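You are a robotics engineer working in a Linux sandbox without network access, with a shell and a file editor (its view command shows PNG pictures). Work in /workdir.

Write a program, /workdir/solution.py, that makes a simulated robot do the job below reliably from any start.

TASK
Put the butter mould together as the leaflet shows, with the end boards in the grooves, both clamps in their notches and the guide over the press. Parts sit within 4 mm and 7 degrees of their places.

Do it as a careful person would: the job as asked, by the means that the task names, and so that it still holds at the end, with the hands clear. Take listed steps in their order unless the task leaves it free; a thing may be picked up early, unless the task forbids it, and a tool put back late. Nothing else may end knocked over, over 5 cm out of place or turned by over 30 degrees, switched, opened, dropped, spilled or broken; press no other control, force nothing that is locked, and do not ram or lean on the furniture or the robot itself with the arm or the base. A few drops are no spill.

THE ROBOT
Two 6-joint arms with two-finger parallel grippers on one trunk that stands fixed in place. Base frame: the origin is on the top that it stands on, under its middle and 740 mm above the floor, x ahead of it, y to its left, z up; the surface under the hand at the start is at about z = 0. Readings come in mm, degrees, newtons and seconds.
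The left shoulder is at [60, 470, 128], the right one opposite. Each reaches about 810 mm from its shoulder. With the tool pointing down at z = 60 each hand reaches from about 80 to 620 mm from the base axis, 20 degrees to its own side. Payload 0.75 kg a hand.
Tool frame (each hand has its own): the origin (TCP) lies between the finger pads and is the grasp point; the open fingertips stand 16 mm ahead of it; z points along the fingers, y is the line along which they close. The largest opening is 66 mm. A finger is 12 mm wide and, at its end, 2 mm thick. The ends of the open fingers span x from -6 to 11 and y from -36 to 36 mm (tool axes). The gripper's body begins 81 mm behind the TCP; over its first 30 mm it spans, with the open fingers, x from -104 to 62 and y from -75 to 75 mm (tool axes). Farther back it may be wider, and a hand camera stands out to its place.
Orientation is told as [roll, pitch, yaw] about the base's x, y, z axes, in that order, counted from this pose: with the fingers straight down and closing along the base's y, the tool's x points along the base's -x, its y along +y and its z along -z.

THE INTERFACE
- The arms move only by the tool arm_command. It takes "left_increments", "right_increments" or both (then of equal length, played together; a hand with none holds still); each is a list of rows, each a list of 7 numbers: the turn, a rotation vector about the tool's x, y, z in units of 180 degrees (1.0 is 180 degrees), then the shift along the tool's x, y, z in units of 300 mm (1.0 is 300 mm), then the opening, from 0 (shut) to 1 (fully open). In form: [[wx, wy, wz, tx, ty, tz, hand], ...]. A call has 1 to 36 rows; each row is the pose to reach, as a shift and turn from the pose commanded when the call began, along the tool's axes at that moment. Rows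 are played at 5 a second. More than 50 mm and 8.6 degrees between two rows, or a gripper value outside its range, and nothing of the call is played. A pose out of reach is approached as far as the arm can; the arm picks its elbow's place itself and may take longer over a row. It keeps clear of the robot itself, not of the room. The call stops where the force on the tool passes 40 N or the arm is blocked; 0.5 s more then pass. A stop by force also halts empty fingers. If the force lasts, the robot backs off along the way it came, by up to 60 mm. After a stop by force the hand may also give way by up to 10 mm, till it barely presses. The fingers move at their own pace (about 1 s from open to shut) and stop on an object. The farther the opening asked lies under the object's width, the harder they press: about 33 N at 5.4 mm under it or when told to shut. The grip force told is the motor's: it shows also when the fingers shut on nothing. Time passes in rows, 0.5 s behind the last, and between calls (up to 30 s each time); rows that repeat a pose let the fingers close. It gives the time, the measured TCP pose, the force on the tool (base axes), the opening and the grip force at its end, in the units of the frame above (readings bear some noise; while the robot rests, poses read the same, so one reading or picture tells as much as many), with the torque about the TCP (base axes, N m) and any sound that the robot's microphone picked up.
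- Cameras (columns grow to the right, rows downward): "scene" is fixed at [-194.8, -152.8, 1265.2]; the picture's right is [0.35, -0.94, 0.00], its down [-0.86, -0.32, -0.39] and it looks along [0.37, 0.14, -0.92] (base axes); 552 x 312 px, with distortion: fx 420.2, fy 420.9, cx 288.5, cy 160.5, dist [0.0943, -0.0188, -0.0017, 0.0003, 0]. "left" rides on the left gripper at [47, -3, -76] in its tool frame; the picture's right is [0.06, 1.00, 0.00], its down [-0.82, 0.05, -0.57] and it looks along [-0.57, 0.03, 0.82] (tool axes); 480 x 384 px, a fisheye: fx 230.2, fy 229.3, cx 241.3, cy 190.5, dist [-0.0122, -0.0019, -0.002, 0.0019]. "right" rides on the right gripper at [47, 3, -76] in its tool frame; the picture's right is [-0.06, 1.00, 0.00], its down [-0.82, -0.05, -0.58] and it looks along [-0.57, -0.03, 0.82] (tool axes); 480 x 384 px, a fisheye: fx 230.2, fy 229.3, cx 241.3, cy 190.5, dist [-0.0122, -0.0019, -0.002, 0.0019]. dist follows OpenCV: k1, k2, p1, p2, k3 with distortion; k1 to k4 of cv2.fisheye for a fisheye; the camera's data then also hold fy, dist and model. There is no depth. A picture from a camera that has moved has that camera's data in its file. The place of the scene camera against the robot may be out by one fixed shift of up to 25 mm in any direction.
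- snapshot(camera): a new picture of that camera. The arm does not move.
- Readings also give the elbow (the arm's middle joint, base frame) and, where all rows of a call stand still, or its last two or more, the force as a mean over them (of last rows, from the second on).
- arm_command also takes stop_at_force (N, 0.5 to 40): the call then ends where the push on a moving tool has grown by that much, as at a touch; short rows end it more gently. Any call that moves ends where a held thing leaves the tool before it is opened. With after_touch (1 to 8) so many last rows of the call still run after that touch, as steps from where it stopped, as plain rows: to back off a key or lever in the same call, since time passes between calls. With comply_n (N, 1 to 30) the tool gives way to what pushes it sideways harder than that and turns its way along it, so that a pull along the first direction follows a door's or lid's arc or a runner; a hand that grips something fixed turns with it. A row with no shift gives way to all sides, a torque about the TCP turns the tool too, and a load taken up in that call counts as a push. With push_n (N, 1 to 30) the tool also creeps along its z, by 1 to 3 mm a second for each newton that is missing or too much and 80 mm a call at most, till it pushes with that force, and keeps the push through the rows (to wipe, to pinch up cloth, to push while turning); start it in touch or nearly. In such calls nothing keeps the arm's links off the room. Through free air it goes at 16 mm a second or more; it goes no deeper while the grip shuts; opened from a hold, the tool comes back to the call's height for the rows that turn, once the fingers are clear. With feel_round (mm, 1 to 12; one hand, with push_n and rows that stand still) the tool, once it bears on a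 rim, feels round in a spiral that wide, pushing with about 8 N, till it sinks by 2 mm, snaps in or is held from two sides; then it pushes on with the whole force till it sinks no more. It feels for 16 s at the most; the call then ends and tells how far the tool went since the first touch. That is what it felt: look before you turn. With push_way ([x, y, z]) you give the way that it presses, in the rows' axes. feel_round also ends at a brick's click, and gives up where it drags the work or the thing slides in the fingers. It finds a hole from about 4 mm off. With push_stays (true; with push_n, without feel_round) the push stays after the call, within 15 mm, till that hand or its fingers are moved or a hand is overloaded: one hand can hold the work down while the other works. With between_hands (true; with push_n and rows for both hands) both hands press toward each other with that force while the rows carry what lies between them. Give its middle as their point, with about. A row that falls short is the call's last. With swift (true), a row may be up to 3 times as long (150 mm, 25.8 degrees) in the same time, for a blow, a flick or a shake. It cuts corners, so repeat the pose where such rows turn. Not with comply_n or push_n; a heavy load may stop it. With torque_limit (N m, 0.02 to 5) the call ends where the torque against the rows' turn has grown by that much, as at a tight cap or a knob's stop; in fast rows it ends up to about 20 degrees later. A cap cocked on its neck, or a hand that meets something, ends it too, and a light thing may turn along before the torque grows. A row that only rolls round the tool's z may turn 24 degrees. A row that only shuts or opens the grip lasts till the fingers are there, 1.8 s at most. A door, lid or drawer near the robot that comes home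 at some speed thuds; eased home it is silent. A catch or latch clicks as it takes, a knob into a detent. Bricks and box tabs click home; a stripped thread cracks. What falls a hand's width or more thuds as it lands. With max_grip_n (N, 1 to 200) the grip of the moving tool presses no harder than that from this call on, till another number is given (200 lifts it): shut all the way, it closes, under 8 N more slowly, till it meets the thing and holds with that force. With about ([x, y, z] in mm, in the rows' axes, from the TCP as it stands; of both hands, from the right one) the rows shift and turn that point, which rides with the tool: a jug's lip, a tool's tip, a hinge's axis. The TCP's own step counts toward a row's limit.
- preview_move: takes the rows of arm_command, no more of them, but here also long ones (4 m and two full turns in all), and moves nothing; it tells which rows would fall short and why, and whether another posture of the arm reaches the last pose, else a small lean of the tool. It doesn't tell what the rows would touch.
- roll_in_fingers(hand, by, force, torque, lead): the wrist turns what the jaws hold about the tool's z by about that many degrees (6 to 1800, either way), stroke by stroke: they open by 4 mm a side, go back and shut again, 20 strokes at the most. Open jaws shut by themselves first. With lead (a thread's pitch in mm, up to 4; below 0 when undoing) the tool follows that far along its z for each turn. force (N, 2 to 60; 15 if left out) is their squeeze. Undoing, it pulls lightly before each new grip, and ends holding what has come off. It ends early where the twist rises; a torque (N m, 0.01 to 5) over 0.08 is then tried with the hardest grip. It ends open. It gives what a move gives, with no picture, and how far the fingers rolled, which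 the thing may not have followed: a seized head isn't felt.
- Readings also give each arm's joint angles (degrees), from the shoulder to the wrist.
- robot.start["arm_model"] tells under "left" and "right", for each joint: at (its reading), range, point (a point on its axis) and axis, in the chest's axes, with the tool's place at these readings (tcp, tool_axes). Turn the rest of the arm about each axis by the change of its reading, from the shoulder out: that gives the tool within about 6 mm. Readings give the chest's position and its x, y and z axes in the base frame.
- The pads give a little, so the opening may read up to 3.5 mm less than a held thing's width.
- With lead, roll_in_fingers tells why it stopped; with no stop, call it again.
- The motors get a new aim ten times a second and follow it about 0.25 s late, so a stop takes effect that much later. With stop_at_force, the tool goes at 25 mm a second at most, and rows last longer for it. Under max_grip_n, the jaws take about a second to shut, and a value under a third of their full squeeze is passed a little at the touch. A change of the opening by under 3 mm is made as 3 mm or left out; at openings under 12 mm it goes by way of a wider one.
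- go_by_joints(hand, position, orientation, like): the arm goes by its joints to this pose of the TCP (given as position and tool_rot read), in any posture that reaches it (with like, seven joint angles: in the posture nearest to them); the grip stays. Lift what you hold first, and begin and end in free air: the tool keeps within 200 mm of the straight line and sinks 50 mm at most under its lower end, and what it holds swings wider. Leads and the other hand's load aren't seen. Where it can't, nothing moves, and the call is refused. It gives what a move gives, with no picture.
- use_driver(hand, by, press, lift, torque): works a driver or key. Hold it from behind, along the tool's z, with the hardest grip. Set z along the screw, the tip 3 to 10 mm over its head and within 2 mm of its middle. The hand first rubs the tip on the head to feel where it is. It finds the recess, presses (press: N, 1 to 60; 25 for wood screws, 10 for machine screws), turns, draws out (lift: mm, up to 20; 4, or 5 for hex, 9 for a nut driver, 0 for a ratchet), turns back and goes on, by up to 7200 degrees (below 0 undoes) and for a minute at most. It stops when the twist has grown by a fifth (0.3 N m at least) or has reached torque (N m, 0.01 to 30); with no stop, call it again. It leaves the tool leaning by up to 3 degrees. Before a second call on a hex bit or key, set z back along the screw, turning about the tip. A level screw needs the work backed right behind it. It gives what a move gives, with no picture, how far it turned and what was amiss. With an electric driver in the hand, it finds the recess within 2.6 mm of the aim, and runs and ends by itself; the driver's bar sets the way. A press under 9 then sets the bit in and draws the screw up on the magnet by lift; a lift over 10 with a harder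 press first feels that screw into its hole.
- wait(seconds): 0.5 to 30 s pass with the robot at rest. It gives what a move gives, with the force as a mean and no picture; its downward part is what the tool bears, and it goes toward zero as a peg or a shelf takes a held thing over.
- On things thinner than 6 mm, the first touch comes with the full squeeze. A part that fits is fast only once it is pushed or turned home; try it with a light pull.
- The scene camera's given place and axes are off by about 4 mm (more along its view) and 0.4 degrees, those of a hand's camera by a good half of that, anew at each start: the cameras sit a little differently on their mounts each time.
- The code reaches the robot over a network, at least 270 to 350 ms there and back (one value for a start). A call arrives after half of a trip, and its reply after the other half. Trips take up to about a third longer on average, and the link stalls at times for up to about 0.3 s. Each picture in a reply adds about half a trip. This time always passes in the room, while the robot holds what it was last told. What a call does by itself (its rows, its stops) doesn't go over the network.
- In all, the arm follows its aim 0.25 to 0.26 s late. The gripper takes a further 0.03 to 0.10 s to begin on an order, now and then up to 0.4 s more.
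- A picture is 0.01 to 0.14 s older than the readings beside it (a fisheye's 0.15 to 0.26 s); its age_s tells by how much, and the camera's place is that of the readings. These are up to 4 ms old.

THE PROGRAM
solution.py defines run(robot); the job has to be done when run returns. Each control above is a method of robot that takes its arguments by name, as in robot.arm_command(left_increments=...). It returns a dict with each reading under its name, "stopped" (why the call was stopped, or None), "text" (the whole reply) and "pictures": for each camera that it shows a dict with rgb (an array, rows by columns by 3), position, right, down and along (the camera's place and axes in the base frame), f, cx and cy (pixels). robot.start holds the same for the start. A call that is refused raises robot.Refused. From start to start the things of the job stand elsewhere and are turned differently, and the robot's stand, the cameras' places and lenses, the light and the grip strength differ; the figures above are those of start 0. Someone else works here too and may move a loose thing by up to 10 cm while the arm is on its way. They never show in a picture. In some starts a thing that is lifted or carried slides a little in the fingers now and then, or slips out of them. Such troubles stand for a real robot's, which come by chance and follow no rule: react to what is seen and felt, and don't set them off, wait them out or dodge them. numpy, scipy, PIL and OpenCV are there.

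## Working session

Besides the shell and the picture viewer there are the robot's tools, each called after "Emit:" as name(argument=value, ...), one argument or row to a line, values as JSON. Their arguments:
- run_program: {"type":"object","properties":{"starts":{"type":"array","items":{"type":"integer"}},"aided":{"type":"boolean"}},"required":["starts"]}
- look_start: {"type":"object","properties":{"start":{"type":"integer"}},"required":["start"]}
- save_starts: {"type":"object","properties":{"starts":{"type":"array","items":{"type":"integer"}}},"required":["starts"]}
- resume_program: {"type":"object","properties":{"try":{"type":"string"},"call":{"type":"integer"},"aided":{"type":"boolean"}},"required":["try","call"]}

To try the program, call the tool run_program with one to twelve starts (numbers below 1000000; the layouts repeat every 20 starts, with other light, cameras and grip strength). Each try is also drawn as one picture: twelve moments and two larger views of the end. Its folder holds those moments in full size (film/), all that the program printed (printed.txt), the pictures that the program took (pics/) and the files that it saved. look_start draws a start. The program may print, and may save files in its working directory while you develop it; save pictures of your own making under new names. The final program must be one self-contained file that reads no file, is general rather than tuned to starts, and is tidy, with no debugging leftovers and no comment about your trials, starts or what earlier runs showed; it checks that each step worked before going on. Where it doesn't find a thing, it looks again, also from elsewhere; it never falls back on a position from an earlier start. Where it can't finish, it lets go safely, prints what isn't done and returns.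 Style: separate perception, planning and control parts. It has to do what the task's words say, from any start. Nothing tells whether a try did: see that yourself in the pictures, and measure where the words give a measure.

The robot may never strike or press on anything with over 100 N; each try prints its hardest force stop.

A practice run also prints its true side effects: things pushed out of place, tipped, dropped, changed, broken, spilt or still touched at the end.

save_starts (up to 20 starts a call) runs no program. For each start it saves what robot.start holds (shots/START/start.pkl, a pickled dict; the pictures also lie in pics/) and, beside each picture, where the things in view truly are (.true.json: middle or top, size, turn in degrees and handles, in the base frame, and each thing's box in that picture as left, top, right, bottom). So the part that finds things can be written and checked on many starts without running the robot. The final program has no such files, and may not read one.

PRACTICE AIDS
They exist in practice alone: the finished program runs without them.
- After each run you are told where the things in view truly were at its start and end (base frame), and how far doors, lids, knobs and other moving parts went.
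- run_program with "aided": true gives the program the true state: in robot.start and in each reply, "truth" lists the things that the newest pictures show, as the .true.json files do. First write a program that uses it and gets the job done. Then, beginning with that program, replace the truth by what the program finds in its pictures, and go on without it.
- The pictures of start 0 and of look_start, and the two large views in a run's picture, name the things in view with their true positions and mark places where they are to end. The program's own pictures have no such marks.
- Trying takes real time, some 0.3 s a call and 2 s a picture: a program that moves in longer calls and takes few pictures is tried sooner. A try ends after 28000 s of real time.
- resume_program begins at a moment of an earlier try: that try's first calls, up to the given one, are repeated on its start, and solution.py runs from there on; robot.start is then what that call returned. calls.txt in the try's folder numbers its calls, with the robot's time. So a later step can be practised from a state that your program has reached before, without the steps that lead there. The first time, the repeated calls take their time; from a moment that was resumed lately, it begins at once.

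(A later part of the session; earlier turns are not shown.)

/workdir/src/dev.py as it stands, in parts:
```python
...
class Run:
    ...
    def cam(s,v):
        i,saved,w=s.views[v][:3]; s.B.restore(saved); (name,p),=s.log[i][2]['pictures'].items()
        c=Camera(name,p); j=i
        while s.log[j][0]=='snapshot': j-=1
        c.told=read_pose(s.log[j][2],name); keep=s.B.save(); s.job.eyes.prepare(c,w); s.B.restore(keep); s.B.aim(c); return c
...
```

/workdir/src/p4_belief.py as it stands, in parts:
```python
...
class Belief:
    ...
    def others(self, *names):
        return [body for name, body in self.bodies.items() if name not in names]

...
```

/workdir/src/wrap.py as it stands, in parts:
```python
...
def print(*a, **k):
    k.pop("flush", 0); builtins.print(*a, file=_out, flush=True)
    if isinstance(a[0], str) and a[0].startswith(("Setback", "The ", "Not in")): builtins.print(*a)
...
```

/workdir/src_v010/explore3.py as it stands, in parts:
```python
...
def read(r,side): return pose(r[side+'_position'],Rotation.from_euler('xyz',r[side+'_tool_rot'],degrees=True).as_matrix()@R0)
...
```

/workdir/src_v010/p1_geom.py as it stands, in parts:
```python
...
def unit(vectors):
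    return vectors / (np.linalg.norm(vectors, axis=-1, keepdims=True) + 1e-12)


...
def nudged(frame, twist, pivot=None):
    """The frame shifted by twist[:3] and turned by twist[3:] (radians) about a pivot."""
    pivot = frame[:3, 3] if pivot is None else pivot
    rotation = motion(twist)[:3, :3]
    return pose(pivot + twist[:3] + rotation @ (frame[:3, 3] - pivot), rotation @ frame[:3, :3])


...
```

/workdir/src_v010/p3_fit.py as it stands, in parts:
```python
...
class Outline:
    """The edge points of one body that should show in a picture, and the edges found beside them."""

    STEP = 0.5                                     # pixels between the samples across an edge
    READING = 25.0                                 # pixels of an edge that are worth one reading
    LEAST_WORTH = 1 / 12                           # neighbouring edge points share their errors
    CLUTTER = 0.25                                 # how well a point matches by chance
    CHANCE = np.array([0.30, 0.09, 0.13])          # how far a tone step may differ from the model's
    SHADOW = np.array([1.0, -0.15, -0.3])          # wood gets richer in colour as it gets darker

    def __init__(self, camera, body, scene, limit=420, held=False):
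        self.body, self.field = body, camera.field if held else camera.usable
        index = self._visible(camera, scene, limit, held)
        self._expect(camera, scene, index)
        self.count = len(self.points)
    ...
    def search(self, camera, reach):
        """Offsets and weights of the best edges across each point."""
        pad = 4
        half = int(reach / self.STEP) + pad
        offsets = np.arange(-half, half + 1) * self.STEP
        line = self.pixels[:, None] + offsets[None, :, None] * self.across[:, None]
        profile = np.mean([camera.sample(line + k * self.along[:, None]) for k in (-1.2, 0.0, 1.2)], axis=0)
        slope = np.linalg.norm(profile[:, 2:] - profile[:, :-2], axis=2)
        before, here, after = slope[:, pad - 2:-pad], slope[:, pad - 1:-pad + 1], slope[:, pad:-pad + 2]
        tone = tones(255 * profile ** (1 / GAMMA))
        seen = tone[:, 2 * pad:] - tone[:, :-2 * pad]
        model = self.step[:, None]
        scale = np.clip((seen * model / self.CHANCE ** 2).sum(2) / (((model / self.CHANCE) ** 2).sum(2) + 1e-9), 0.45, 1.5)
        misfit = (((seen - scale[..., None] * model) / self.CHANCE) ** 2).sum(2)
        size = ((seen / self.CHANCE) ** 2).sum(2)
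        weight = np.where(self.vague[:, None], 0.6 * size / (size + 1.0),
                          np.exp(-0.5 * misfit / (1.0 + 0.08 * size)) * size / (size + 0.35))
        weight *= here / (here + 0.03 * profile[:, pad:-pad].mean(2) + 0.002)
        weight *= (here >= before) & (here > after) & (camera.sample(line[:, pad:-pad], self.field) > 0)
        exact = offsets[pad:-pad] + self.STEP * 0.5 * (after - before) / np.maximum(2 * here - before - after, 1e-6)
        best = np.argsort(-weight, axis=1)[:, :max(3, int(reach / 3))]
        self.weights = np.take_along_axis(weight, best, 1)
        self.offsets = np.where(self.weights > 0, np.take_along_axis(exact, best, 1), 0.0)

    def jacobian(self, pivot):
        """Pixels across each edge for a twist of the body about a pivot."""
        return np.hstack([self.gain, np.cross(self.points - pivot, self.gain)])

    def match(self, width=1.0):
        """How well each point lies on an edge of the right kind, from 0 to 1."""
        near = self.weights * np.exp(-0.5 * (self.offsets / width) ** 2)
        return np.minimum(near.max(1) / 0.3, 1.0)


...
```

View /workdir/view/a.png

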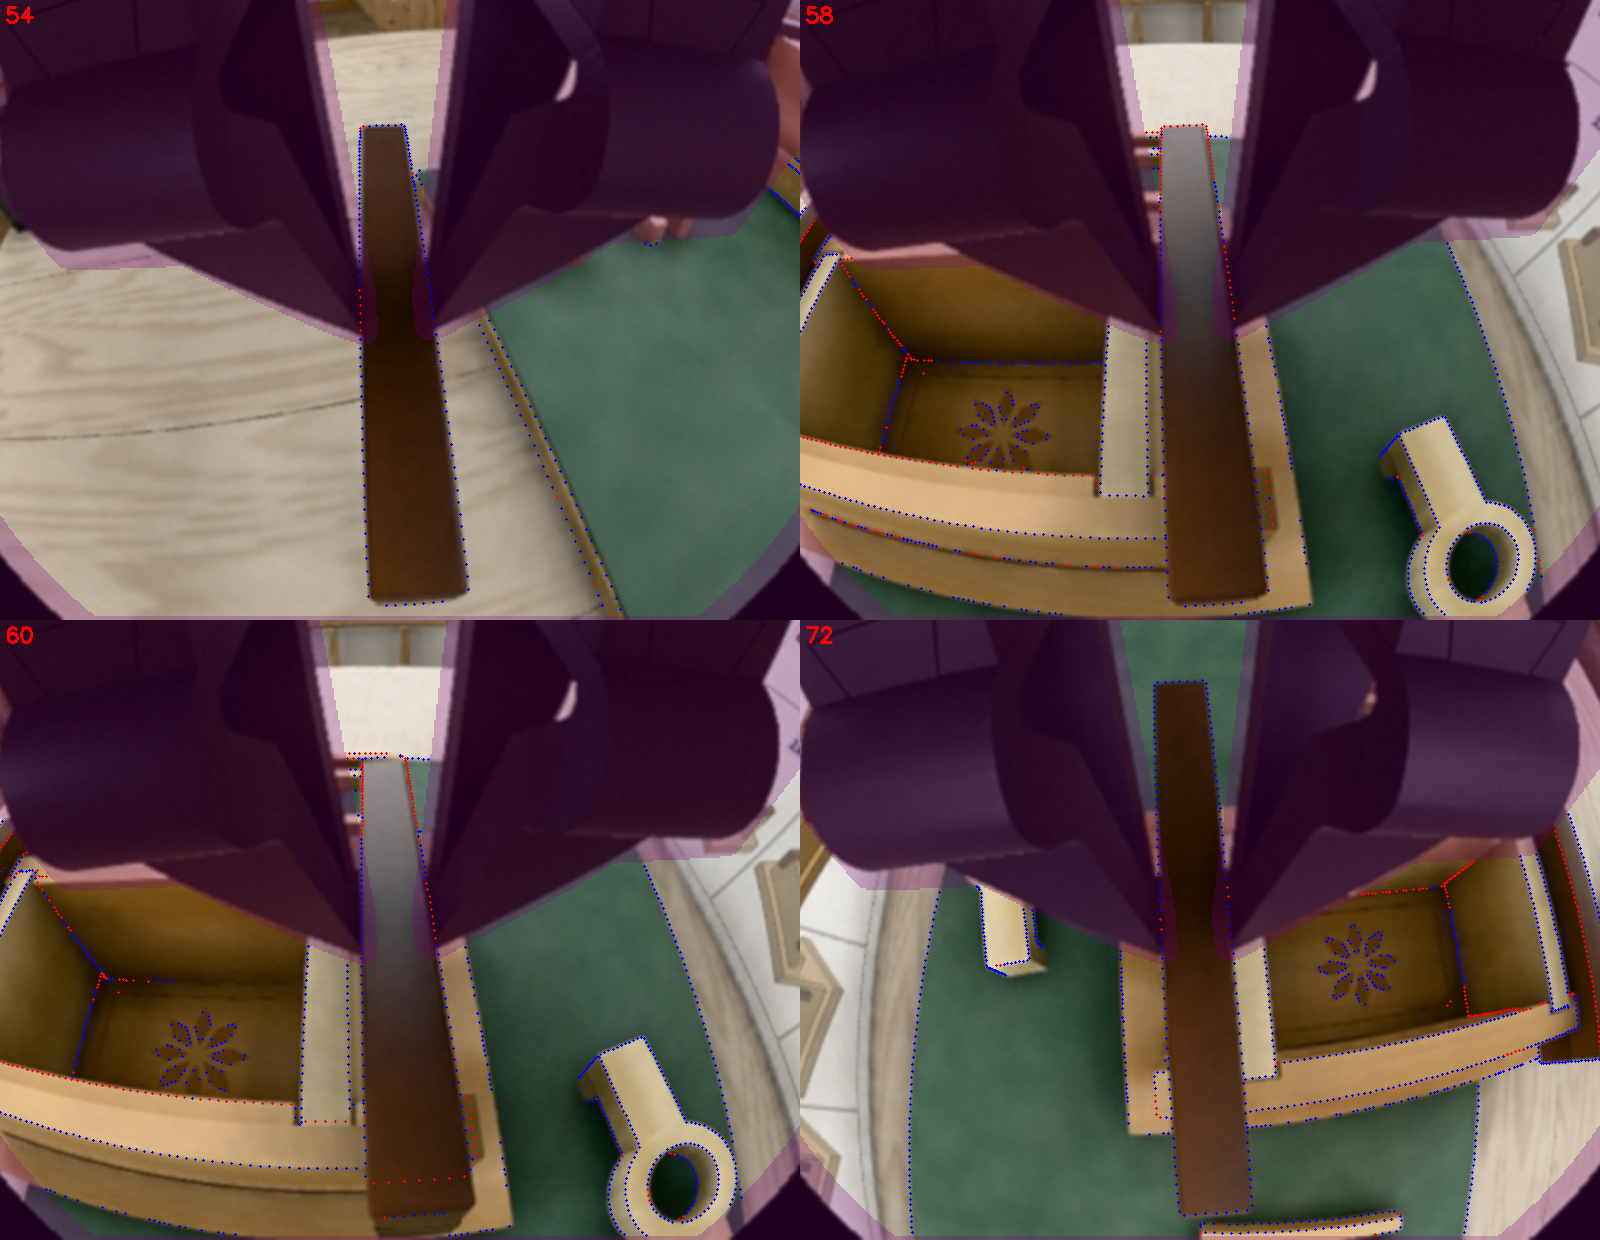

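```bash
cd /workdir; export OMP_NUM_THREADS=1; python3 - <<'E'
f='src/p3_fit.py'; s=open(f).read()
a=s.index('        model = self.step[:, None]'); b=s.index('        weight *= here / (here')
s=s[:a]+'''        size = ((seen / self.CHANCE) ** 2).sum(2)
        misfit = self._misfit(seen, self.step[:, None])
        weight = np.where(self.vague[:, None], 0.6 * size / (size + 1.0),
                          np.maximum(np.exp(-0.5 * misfit / (1.0 + 0.08 * size)) * size / (size + 0.35), self.ODD * size / (size + 4.0)))
'''+s[b:]
s=s.replace('''    def jacobian(self, pivot):''','''    def _misfit(self, seen, model):
        scale = np.clip((seen * model / self.CHANCE ** 2).sum(2) / (((model / self.CHANCE) ** 2).sum(2) + 1e-9), 0.45, self.TOP)
        return (((seen - scale[..., None] * model) / self.CHANCE) ** 2).sum(2)

    def jacobian(self, pivot):''').replace("    CLUTTER = 0.25 ","    ODD, TOP = 0.0, 1.5\n    CLUTTER = 0.25 ")
open(f,'w').write(s)
E
cat > src/t_tone.py <<'E'
exec(open('/workdir/src/dev.py').read())
from collections import defaultdict
rng=np.random.default_rng(0); V=[(0,1.5),(0,3),(0.1,1.5),(0.1,3),(0.2,3)]; res=defaultdict(list)
def q(c,b,scene,held):
    o=Outline(c,b,scene,held=held); out=[]
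    if o.count<25: return None
    for Outline.ODD,Outline.TOP in V:
        o.search(c,3); w=-np.log(o.stray)*o.worth; out.append(w@o.match()/w.sum())
    return out
for path in sys.argv[1:]:
    R=Run(path)
    for v in range(0,len(R.views),2):
        c=R.cam(v); held=R.B.held.get(c.name,[0])[0]; seated=R.views[v][3][2].values()
        for b in R.B.others():
            key=b.kind+(' held' if b.name==held else ' seated' if b.name in seated else '')
            good=q(c,b,R.B.others(),b.name==held); f=b.frame
            d=unit(rng.normal(size=2))*8; b.frame=nudged(f,np.r_[d,0,0,0,rng.choice([-.1,.1])],b.middle); bad=q(c,b,R.B.others(),b.name==held); b.frame=f
            if good and bad: res[key].append((good,bad))
for k in sorted(res):
    a=np.array(res[k]); print(f'{k:14s}{len(a):4d} good10%',np.percentile(a[:,0],10,axis=0),'med',np.median(a[:,0],0),'bad med',np.median(a[:,1],0),'bad90',np.percentile(a[:,1],90,axis=0))
E
python3 src/t_tone.py 011_start55 011_start41 011_start43 011_start59
```

```text
base           167 good10% [0.86 0.88 0.86 0.88 0.88] med [0.95 0.95 0.95 0.95 0.96] bad med [0.25 0.25 0.26 0.26 0.28] bad90 [0.38 0.38 0.38 0.39 0.4 ]
clamp           86 good10% [0.81 0.84 0.81 0.84 0.84] med [0.89 0.9  0.89 0.9  0.91] bad med [0.31 0.33 0.32 0.33 0.33] bad90 [0.62 0.64 0.63 0.64 0.65]
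clamp held      40 good10% [0.66 0.66 0.66 0.66 0.69] med [0.88 0.88 0.88 0.88 0.88] bad med [0.13 0.13 0.13 0.13 0.13] bad90 [0.18 0.18 0.18 0.18 0.19]
clamp seated    91 good10% [0.68 0.71 0.69 0.73 0.77] med [0.87 0.88 0.88 0.88 0.89] bad med [0.21 0.21 0.22 0.22 0.23] bad90 [0.34 0.36 0.34 0.36 0.38]
end             51 good10% [0.86 0.86 0.86 0.86 0.86] med [0.97 0.97 0.97 0.97 0.97] bad med [0.26 0.26 0.27 0.27 0.27] bad90 [0.6 0.6 0.6 0.6 0.6]
end held        31 good10% [0.82 0.83 0.82 0.83 0.83] med [0.87 0.87 0.88 0.88 0.89] bad med [0.11 0.11 0.12 0.12 0.12] bad90 [0.29 0.29 0.29 0.29 0.29]
end seated     158 good10% [0.82 0.83 0.82 0.83 0.84] med [0.93 0.95 0.93 0.95 0.95] bad med [0.24 0.24 0.25 0.25 0.27] bad90 [0.44 0.45 0.45 0.46 0.48]
guide           88 good10% [0.85 0.86 0.86 0.87 0.87] med [0.91 0.91 0.91 0.92 0.92] bad med [0.28 0.28 0.3  0.3  0.31] bad90 [0.47 0.47 0.48 0.48 0.49]
guide held      17 good10% [0.75 0.79 0.76 0.79 0.8 ] med [0.82 0.83 0.83 0.83 0.84] bad med [0.16 0.16 0.16 0.16 0.17] bad90 [0.2 0.2 0.2 0.2 0.2]
guide seated     2 good10% [0.88 0.9  0.88 0.9  0.92] med [0.88 0.91 0.89 0.91 0.93] bad med [0.22 0.22 0.22 0.22 0.23] bad90 [0.26 0.27 0.26 0.27 0.27]
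mat            185 good10% [0.77 0.82 0.78 0.83 0.85] med [0.86 0.9  0.87 0.91 0.92] bad med [0.17 0.18 0.19 0.21 0.23] bad90 [0.36 0.36 0.37 0.38 0.38]
press           50 good10% [0.83 0.83 0.83 0.83 0.83] med [0.9  0.91 0.9  0.91 0.92] bad med [0.35 0.36 0.35 0.37 0.38] bad90 [0.53 0.55 0.54 0.55 0.56]
press held      18 good10% [0.61 0.62 0.62 0.63 0.65] med [0.69 0.71 0.69 0.71 0.72] bad med [0.28 0.29 0.29 0.29 0.29] bad90 [0.37 0.37 0.37 0.37 0.37]
press seated    19 good10% [0.44 0.44 0.44 0.44 0.45] med [0.53 0.53 0.54 0.54 0.56] bad med [0.31 0.31 0.31 0.31 0.32] bad90 [0.41 0.41 0.41 0.41 0.42]
side            33 good10% [0.79 0.79 0.79 0.8  0.82] med [0.88 0.89 0.88 0.9  0.9 ] bad med [0.22 0.23 0.23 0.23 0.24] bad90 [0.48 0.5  0.48 0.5  0.51]
side held       16 good10% [0.75 0.77 0.76 0.78 0.8 ] med [0.81 0.83 0.81 0.83 0.84] bad med [0.17 0.18 0.17 0.18 0.19] bad90 [0.23 0.24 0.23 0.24 0.25]
side seated    218 good10% [0.56 0.61 0.59 0.62 0.65] med [0.76 0.8  0.77 0.81 0.83] bad med [0.23 0.23 0.24 0.24 0.25] bad90 [0.39 0.4  0.39 0.4  0.4 ]
```

```bash
cd /workdir && cat build.sh && wc -l src/*.py && cat src/p0_head.py src/p1_geom.py src/p2_parts.py
```

```text
#!/bin/bash
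cd /workdir; cat src/p[0-9]_*.py > solution.py; [ "$1" = final ] || cat src/wrap.py >> solution.py; python3 -c "import ast;ast.parse(open('solution.py').read())"; wc -l solution.py
    20 src/an4.py
    63 src/bundle.py
    47 src/dev.py
    53 src/explore2.py
    46 src/explore3.py
    48 src/explore_lib.py
    19 src/fingerfit.py
    33 src/fit0.py
    27 src/joints.py
    30 src/kin0.py
    23 src/kinfit.py
    16 src/ortho.py
    16 src/p0_head.py
   222 src/p1_geom.py
   150 src/p2_parts.py
   322 src/p3_fit.py
   172 src/p4_belief.py
   310 src/p5_eyes.py
   120 src/p6_arm.py
   262 src/p7_plan.py
   350 src/p8_hands.py
   145 src/p9_job.py
    14 src/plot.py
    74 src/replay.py
    29 src/shapes0.py
    15 src/slips.py
    11 src/stats.py
     3 src/t1.py
    25 src/t_find.py
    20 src/t_fric.py
    26 src/t_plan.py
    19 src/t_told.py
    20 src/t_tone.py
    28 src/viewer.py
    66 src/wrap.py
  2844 total
"""Assemble the butter mould: sides, end boards, clamps, press and guide, in the leaflet's order.

The program has four parts: geometry (frames, the arms, the shapes of the things), perception
(fitting those shapes to pictures), control (moving the soft arms exactly) and planning (the job).
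Lengths are in mm, angles in degrees unless a name says otherwise, poses are 4 x 4 matrices.
"""
import itertools
import math
from dataclasses import dataclass

import cv2
import numpy as np
from scipy.linalg import block_diag
from scipy.spatial import ConvexHull
from scipy.spatial.transform import Rotation


# ======================================================================================
# Geometry: frames
# ======================================================================================

def turn(axis, degrees):
    """Pose that turns about 'x', 'y' or 'z'."""
    first, second = {"x": (1, 2), "y": (2, 0), "z": (0, 1)}[axis]
    result = np.eye(4)
    result[first, first] = result[second, second] = math.cos(math.radians(degrees))
    result[second, first] = math.sin(math.radians(degrees))
    result[first, second] = -result[second, first]
    return result


def shift(x=0.0, y=0.0, z=0.0):
    return pose((x, y, z))


def pose(position=(0.0, 0.0, 0.0), rotation=None):
    result = np.eye(4)
    result[:3, 3] = position
    if rotation is not None:
        result[:3, :3] = rotation
    return result


def inverse(frame):
    return pose(-frame[:3, :3].T @ frame[:3, 3], frame[:3, :3].T)


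def apply(frame, points):
    return np.asarray(points, float) @ frame[:3, :3].T + frame[:3, 3]


def unit(vectors):
    return vectors / (np.linalg.norm(vectors, axis=-1, keepdims=True) + 1e-12)


def wrap(degrees, period=360.0):
    return (degrees + period / 2) % period - period / 2


def heading(frame):
    """Direction of the frame's x axis seen from above."""
    return float(np.degrees(np.arctan2(frame[1, 0], frame[0, 0])))


def lean(frame):
    """Angle between the frame's z axis and the vertical."""
    return float(np.degrees(np.arccos(np.clip(frame[2, 2], -1.0, 1.0))))


def motion(twist):
    """Pose that shifts by twist[:3] and turns by the rotation vector twist[3:] (radians)."""
    return pose(twist[:3], cv2.Rodrigues(np.array(twist[3:], float))[0])


def nudged(frame, twist, pivot=None):
    """The frame shifted by twist[:3] and turned by twist[3:] (radians) about a pivot."""
    pivot = frame[:3, 3] if pivot is None else pivot
    rotation = motion(twist)[:3, :3]
    return pose(pivot + twist[:3] + rotation @ (frame[:3, 3] - pivot), rotation @ frame[:3, :3])


def twist_between(start, end):
    """The twist that nudges start into end."""
    rotation = Rotation.from_matrix(end[:3, :3] @ start[:3, :3].T).as_rotvec()
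    return np.concatenate([end[:3, 3] - start[:3, 3], rotation])


def between(start, end, count):
    """Evenly spaced poses after start, up to end."""
    twist = twist_between(start, end)
    return [nudged(start, twist * k / count) for k in range(1, count + 1)]


def distance(start, end):
    """(mm, degrees) between two poses."""
    twist = twist_between(start, end)
    return float(np.linalg.norm(twist[:3])), float(np.degrees(np.linalg.norm(twist[3:])))


def spread(mm, degrees, frame=np.eye(4)):
    """Covariance of a twist from its standard deviations (one value, or three along a frame's axes)."""
    root = np.kron(np.eye(2), frame[:3, :3]) * np.concatenate([np.broadcast_to(mm, 3), np.radians(np.broadcast_to(degrees, 3))])
    return root @ root.T


# ======================================================================================
# Geometry: shapes made of convex pieces
# ======================================================================================

COLOURS = {"wood": (225, 180, 122), "pale": (225, 208, 160), "dark": (80, 45, 20),
           "groove": (95, 45, 16), "slot": (125, 88, 45), "print": (160, 104, 42),
           "rack": (170, 125, 70), "felt": (52, 84, 66), "table": (196, 182, 168),
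           "finger": (25, 25, 30), "unknown": (196, 182, 168)}
MATERIALS = list(COLOURS)


def box(x, y, z, material):
    return np.array([(a, b, c) for a in x for b in y for c in z], float), material


def prism(outline, axis, span, material):
    """A convex outline drawn out along an axis (0, 1 or 2)."""
    return np.array([np.insert(np.array(p, float), axis, s) for p in outline for s in span]), material


def round_piece(rings, material, facets=20):
    """A convex turned piece from (radius, height) pairs."""
    angles = np.arange(facets) * 2 * np.pi / facets
    return np.array([(r * np.cos(a), r * np.sin(a), z) for r, z in rings for a in angles]), material


def mirrored(pieces, axis):
    flip = np.where(np.arange(3) == axis, -1.0, 1.0)
    return pieces + [(corners * flip, material) for corners, material in pieces]


def placed(pieces, frame):
    return [(apply(frame, corners), material) for corners, material in pieces]


class Shape:
    """A union of convex pieces, with points along every edge that may show in a picture."""

    def __init__(self, pieces, spacing=2.0):
        planes, edges = [], []
        for corners, _ in pieces:
            hull = ConvexHull(corners)
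            planes.append(hull.equations[np.unique(hull.equations.round(4) + 0.0, axis=0, return_index=True)[1]])
            edges += self._edges(hull)
        counts = [len(p) for p in planes]
        self.planes = np.vstack(planes)
        self.first_plane = np.concatenate([[0], np.cumsum(counts)[:-1]])
        self.piece_of_plane = np.repeat(np.arange(len(pieces)), counts)
        self.material = np.array([MATERIALS.index(m) for _, m in pieces])
        self.corners = np.vstack([c for c, _ in pieces])
        self.low, self.high = self.corners.min(0), self.corners.max(0)
        self.middle = (self.low + self.high) / 2
        self._sample(edges, spacing)
        self.skin = self._skin(pieces)

    @staticmethod
    def _skin(pieces, spacing=8.0):
        """Points all over the pieces' faces, about one in each cube of that size, and their corners."""
        points = []
        for corners, _ in pieces:
            for triangle in corners[ConvexHull(corners).simplices]:
                count = int(np.ptp(triangle, axis=0).max() / spacing * 1.5) + 1
                shares = [(i, j, count - i - j) for i in range(count + 1) for j in range(count + 1 - i)]
                points.append(np.array(shares) / count @ triangle)
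        points = np.vstack(points)
        corners = np.vstack([c for c, _ in pieces])
        return np.vstack([points[np.unique(np.round(points / spacing), axis=0, return_index=True)[1]],
                          corners[ConvexHull(corners).vertices]])

    @staticmethod
    def _edges(hull):
        found = []
        for facet, neighbours in enumerate(hull.neighbors):
            for k, other in enumerate(neighbours):
                normals = hull.equations[[facet, other], :3]
                if other > facet and normals[0] @ normals[1] < 0.9999:
                    found.append((hull.points[np.delete(hull.simplices[facet], k)], normals))
        return found

    def _sample(self, edges, spacing):
        points, tangents, normals, numbers = [], [], [], []
        for number, ((start, end), pair) in enumerate(edges):
            count = int(round(np.linalg.norm(end - start) / spacing))
            for fraction in (np.arange(count) + 0.5) / max(count, 1):
                points.append(start + fraction * (end - start))
                tangents.append(unit(end - start))
                normals.append(pair)
                numbers.append(number)
        points, tangents, normals = np.array(points), np.array(tangents), np.array(normals)
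        across = np.cross(tangents, normals[:, 0])
        angles = (np.arange(12) + 0.5) * np.pi / 6
        ring = np.array([self._material_at(points + 0.4 * (np.cos(a) * normals[:, 0] + np.sin(a) * across))
                         for a in angles]).T
        solid = (ring >= 0).sum(1)
        mixed = ring.max(1) != np.where(ring >= 0, ring, 99).min(1)
        curved = np.einsum("ij,ij->i", normals[:, 0], normals[:, 1]) > 0.85
        keep = np.flatnonzero((solid < 12) & ((solid != 6) | mixed | curved))
        keep = keep[np.random.default_rng(0).permutation(len(keep))]
        self.points, self.tangents, self.normals = points[keep], tangents[keep], normals[keep]
        self.curved, self.edge, self.spacing = curved[keep], np.array(numbers)[keep], spacing

    def _material_at(self, points):
        inside = np.maximum.reduceat(points @ self.planes[:, :3].T + self.planes[:, 3], self.first_plane, axis=1) < 0
        last = inside.shape[1] - 1 - inside[:, ::-1].argmax(1)
        return np.where(inside.any(1), self.material[last], -1)

    def gap(self, points, enough=30.0):
        """The least distance of the points (own frame) from the shape, below zero inside it."""
        points = points[((points > self.low - enough) & (points < self.high + enough)).all(1)]
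        if not len(points):
            return enough
        outside = self.planes[:, :3] @ points.T + self.planes[:, 3:]
        return min(float(np.maximum.reduceat(outside, self.first_plane).min()), enough)

    def cast(self, origin, rays):
        """For rays from a point (own frame): distance to the first hit, its normal and material."""
        depth = np.full(len(rays), np.inf)
        normal, material = np.zeros((len(rays), 3)), np.zeros(len(rays), int)
        bounds = (np.array([self.low, self.high])[:, None] - origin) / np.where(rays == 0, 1e-12, rays)
        near = np.flatnonzero(np.maximum(bounds.min(0).max(1), 0) <= bounds.max(0).min(1))
        if len(near):
            slope = (self.planes[:, :3] @ rays[near].T).astype(np.float32)
            slope[slope == 0] = 1e-12
            reach = -(self.planes[:, :3] @ origin + self.planes[:, 3]).astype(np.float32)[:, None] / slope
            entries = np.where(slope < 0, reach, -np.inf)
            enter = np.maximum.reduceat(entries, self.first_plane)
            leave = np.minimum.reduceat(np.where(slope > 0, reach, np.inf), self.first_plane)
            enter[(enter > leave) | (enter < 0)] = np.inf
            piece = enter.argmin(0)
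            plane = np.where(self.piece_of_plane[:, None] == piece, entries, -np.inf).argmax(0)
            depth[near], normal[near], material[near] = enter.min(0), self.planes[plane, :3], self.material[piece]
        return depth, normal, material

# ======================================================================================
# Geometry: the mould's parts (origin under the middle, x along the length) and the mat
# ======================================================================================

MAT_HALF, MAT_TOP = np.array([155.0, 270.0]), 11.0
BASE_TOP, SLOT_FLOOR, SLOT_Y = 24.0, 15.0, 42.0
SIDE_TOP, NOTCH_FLOOR, GROOVE_X, NOTCH_X = 74.0, 66.0, 60.0, 77.0
CLAMP_LEG, GUIDE_LEG = 20.0, 12.0
FOOT = 1.5                                         # bevelled lower edges show this much higher

SIDE_RACKS = [shift(-55, 165, MAT_TOP) @ turn("z", 180), shift(-55, 240, MAT_TOP)]
END_RACKS = [shift(-100, -170, MAT_TOP), shift(-100, -235, MAT_TOP)]

# The parts' places in the base's frame, in the leaflet's order.
SEATS = {"side -y": shift(0, -SLOT_Y, SLOT_FLOOR), "side +y": shift(0, SLOT_Y, SLOT_FLOOR) @ turn("z", 180),
         "end -x": shift(-GROOVE_X, 0, BASE_TOP) @ turn("z", 90), "end +x": shift(GROOVE_X, 0, BASE_TOP) @ turn("z", 90),
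         "clamp -x": shift(-NOTCH_X, 0, SLOT_FLOOR + NOTCH_FLOOR - CLAMP_LEG) @ turn("z", 90),
         "clamp +x": shift(NOTCH_X, 0, SLOT_FLOOR + NOTCH_FLOOR - CLAMP_LEG) @ turn("z", 90),
         "press": shift(0, 0, BASE_TOP), "guide": shift(0, 0, SLOT_FLOOR + SIDE_TOP - GUIDE_LEG) @ turn("z", 90)}


def mat_pieces():
    x, y = MAT_HALF
    pieces = [box((-x, x), (-y, y), (0, MAT_TOP - 1), "rack"),
              box((0.5 - x, x - 0.5), (0.5 - y, y - 0.5), (MAT_TOP - 1, MAT_TOP), "felt")]
    for rack in SIDE_RACKS:
        pieces += placed(mirrored([box((-50, 50), (7.5, 15.5), (0, 12), "rack")], 1), rack)
    for rack in END_RACKS:
        pieces += placed(mirrored([box((-25, 25), (5.5, 13.5), (0, 12), "rack")], 1), rack)
    return pieces


def base_pieces():
    end, inner, outer, lip = 90.6, SLOT_Y - 7.5, SLOT_Y + 7.5, BASE_TOP - 1.5
    length, deep, paint = (-end, end), (SLOT_FLOOR, lip), (BASE_TOP - 1, BASE_TOP + 0.02)
    pieces = [box((-108, 108), (-68, 68), (FOOT, SLOT_FLOOR), "wood"),
              prism([(side * y, z) for side in (-1, 1) for y, z in ((inner, SLOT_FLOOR), (inner, lip), (inner - 1.5, BASE_TOP))], 0, length, "wood")]
    pieces += mirrored([box((end, 108), (-68, 68), (SLOT_FLOOR, BASE_TOP), "wood")], 0)
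    rim = prism([(outer, SLOT_FLOOR), (outer, lip), (outer + 1.5, BASE_TOP), (68, BASE_TOP), (68, SLOT_FLOOR)], 0, length, "wood")
    shadow = [box(length, (inner, outer), (SLOT_FLOOR - 1, SLOT_FLOOR + 0.02), "slot"),
              box(length, (inner - 1, inner + 0.02), deep, "slot"), box(length, (outer - 0.02, outer + 1), deep, "slot")]
    shadow += mirrored([box((end - 0.02, end + 1), (inner, outer), (SLOT_FLOOR, BASE_TOP - 0.02), "slot")], 0)
    pieces += mirrored([rim, *shadow, box((-45, 45), (26, 27.3), paint, "print")], 1)
    pieces += mirrored([box((46, 47.3), (-25, 25), paint, "print")], 0)
    petal = [prism([(4, 0), (13, 3.4), (21.5, 0), (13, -3.4)], 2, paint, "print")]
    for angle in range(0, 360, 45):
        pieces += placed(petal, turn("z", angle))
    return pieces


def side_pieces():
    """The grooves are in the face toward +y."""
    thick, high = (-7, 7), (FOOT, SIDE_TOP)
    groove, notch = (GROOVE_X - 5.5, GROOVE_X + 5.5), (NOTCH_X - 7.5, NOTCH_X + 7.5)
    half = [box(groove, (-7, 2.5), high, "wood"), box(groove, (2, 2.52), (FOOT + 0.02, SIDE_TOP - 0.02), "groove"),
            box((groove[1], notch[0]), thick, high, "wood"), box(notch, thick, (FOOT, NOTCH_FLOOR), "wood"),
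            box((notch[1], 90), thick, high, "wood")]
    return [box((-groove[0], groove[0]), thick, high, "wood")] + mirrored(half, 0)


def end_pieces():
    return [box((-39, 39), (-5, 5), (FOOT, 65), "pale")]


def clamp_pieces():
    leg = prism([(49.5, CLAMP_LEG), (63, CLAMP_LEG), (63, 0), (52.5, 0), (49.5, 5)], 1, (-7, 7), "dark")
    return [box((-63, 63), (-7, 7), (CLAMP_LEG, 38), "dark")] + mirrored([leg], 0)


def press_pieces():
    return [box((-54, 54), (-34, 34), (FOOT, 12), "wood"), round_piece([(14, 12), (9.5, 22)], "wood"),
            round_piece([(9.5, 22), (9.5, 68)], "wood"),
            round_piece([(9.5, 66), (14, 72), (14, 94), (9, 99), (3, 100)], "wood")]


def guide_pieces():
    high, c, s = (GUIDE_LEG, 28), math.cos(math.radians(15)), math.sin(math.radians(15))
    sector = [prism([(15.5, 0), (24, 0), (24 * c, 24 * s), (15.5 * c, 15.5 * s)], 2, high, "pale")]
    ring = [piece for angle in range(0, 360, 15) for piece in placed(sector, turn("z", angle))]
    leg = prism([(50, GUIDE_LEG), (62, GUIDE_LEG), (62, 0), (53, 0), (50, 4)], 1, (-11, 11), "pale")
    return ring + mirrored([box((20, 62), (-11, 11), high, "pale"), leg], 0)


SHAPES = {"mat": Shape(mat_pieces(), 4.0), "base": Shape(base_pieces()), "side": Shape(side_pieces()),
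          "end": Shape(end_pieces()), "clamp": Shape(clamp_pieces()), "press": Shape(press_pieces()),
          "guide": Shape(guide_pieces())}
RACKS = Shape(mat_pieces()[2:], 50.0)
NAMES = ["mat", "base", "side 1", "side 2", "end 1", "end 2", "clamp 1", "clamp 2", "press", "guide"]


def kind_of(name):
    return name.split()[0]


# ======================================================================================
# Geometry: the arms (six joints, from the shoulder to the wrist) and their grippers
# ======================================================================================

SIDES = {"left": -1.0, "right": 1.0}
DOWN = turn("y", 180)                              # the tool's pose at zero roll, pitch and yaw
ELBOW_OFFSET, UPPER_ARM, FOREARM, HAND = 59.5, 300.0, 300.0, 199.8
FULL_OPENING, FINGERTIP = 66.0, 16.0
LENS = np.array([47.0, 0.0, -76.0])                # about where a hand's camera is in the tool's frame


def shoulder(side):
    return np.array([60.0, -470.0 * SIDES[side], 128.0])


def tool_pose(side, joints):
    sign, q = SIDES[side], joints
    return (pose(shoulder(side)) @ turn("z", sign * q[0]) @ turn("y", q[1]) @ shift(ELBOW_OFFSET, 0, UPPER_ARM)
            @ turn("y", q[2]) @ shift(z=FOREARM) @ turn("z", sign * q[3]) @ turn("y", q[4])
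            @ turn("z", sign * q[5]) @ shift(z=HAND))


def joint_angles(side, tool):
    """The joints for a tool pose, elbow up; out of reach they give the stretched arm."""
    sign, upper = SIDES[side], math.hypot(ELBOW_OFFSET, UPPER_ARM)
    wrist = tool[:3, 3] - HAND * tool[:3, 2] - shoulder(side)
    swing = math.degrees(math.atan2(wrist[1], wrist[0]))
    bend = math.acos(max(-1.0, min(1.0, (wrist @ wrist - upper ** 2 - FOREARM ** 2) / (2 * upper * FOREARM))))
    offset = math.atan2(ELBOW_OFFSET, UPPER_ARM)
    raised = (math.atan2(math.hypot(wrist[0], wrist[1]), wrist[2]) - offset
              - math.atan2(FOREARM * math.sin(bend), upper + FOREARM * math.cos(bend)))
    rest = (turn("z", swing) @ turn("y", math.degrees(raised + bend + offset)))[:3, :3].T @ tool[:3, :3]
    return np.degrees([sign * math.radians(swing), raised, bend + offset, sign * math.atan2(rest[1, 2], rest[0, 2]),
                       math.acos(max(-1.0, min(1.0, rest[2, 2]))), sign * math.atan2(rest[2, 1], -rest[2, 0])])


def slack(joints):
    """How far the joints are from the limits that the program keeps to; below zero beyond them."""
    low, high = np.array([-40, -80, 20, -130, 12, -170]), np.array([110, 68, 150, 130, 123, 170])
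    return float(min((joints - low).min(), (high - joints).min()))


FINGER_PIECES = [(np.array([(x, y, FINGERTIP) for x in (-1, 8.5) for y in (-0.4, 1.6)]
                           + [(x, y, -46) for x in (-22.8, 22.5) for y in (5.5, 22.5)]), "finger"),
                 box((-27, 28), (5.5, 24), (-81, -46), "finger")]
SHAPES["fingers"] = Shape(mirrored(placed(FINGER_PIECES[:1], shift(y=FULL_OPENING / 2)), 1), 1.0)
FINGER = Shape(FINGER_PIECES, 20.0)
PALM = Shape([box((-64, 64), (-77, 77), (-150, -81), "dark"), box((-120, -64), (-30, 30), (-150, -81), "dark")], 50.0)


def finger_points(opening, points=FINGER.skin):
    """Points of both fingers in the tool's frame."""
    one = points + (0, opening / 2, 0)
    return one, one * (1, -1, 1)
```

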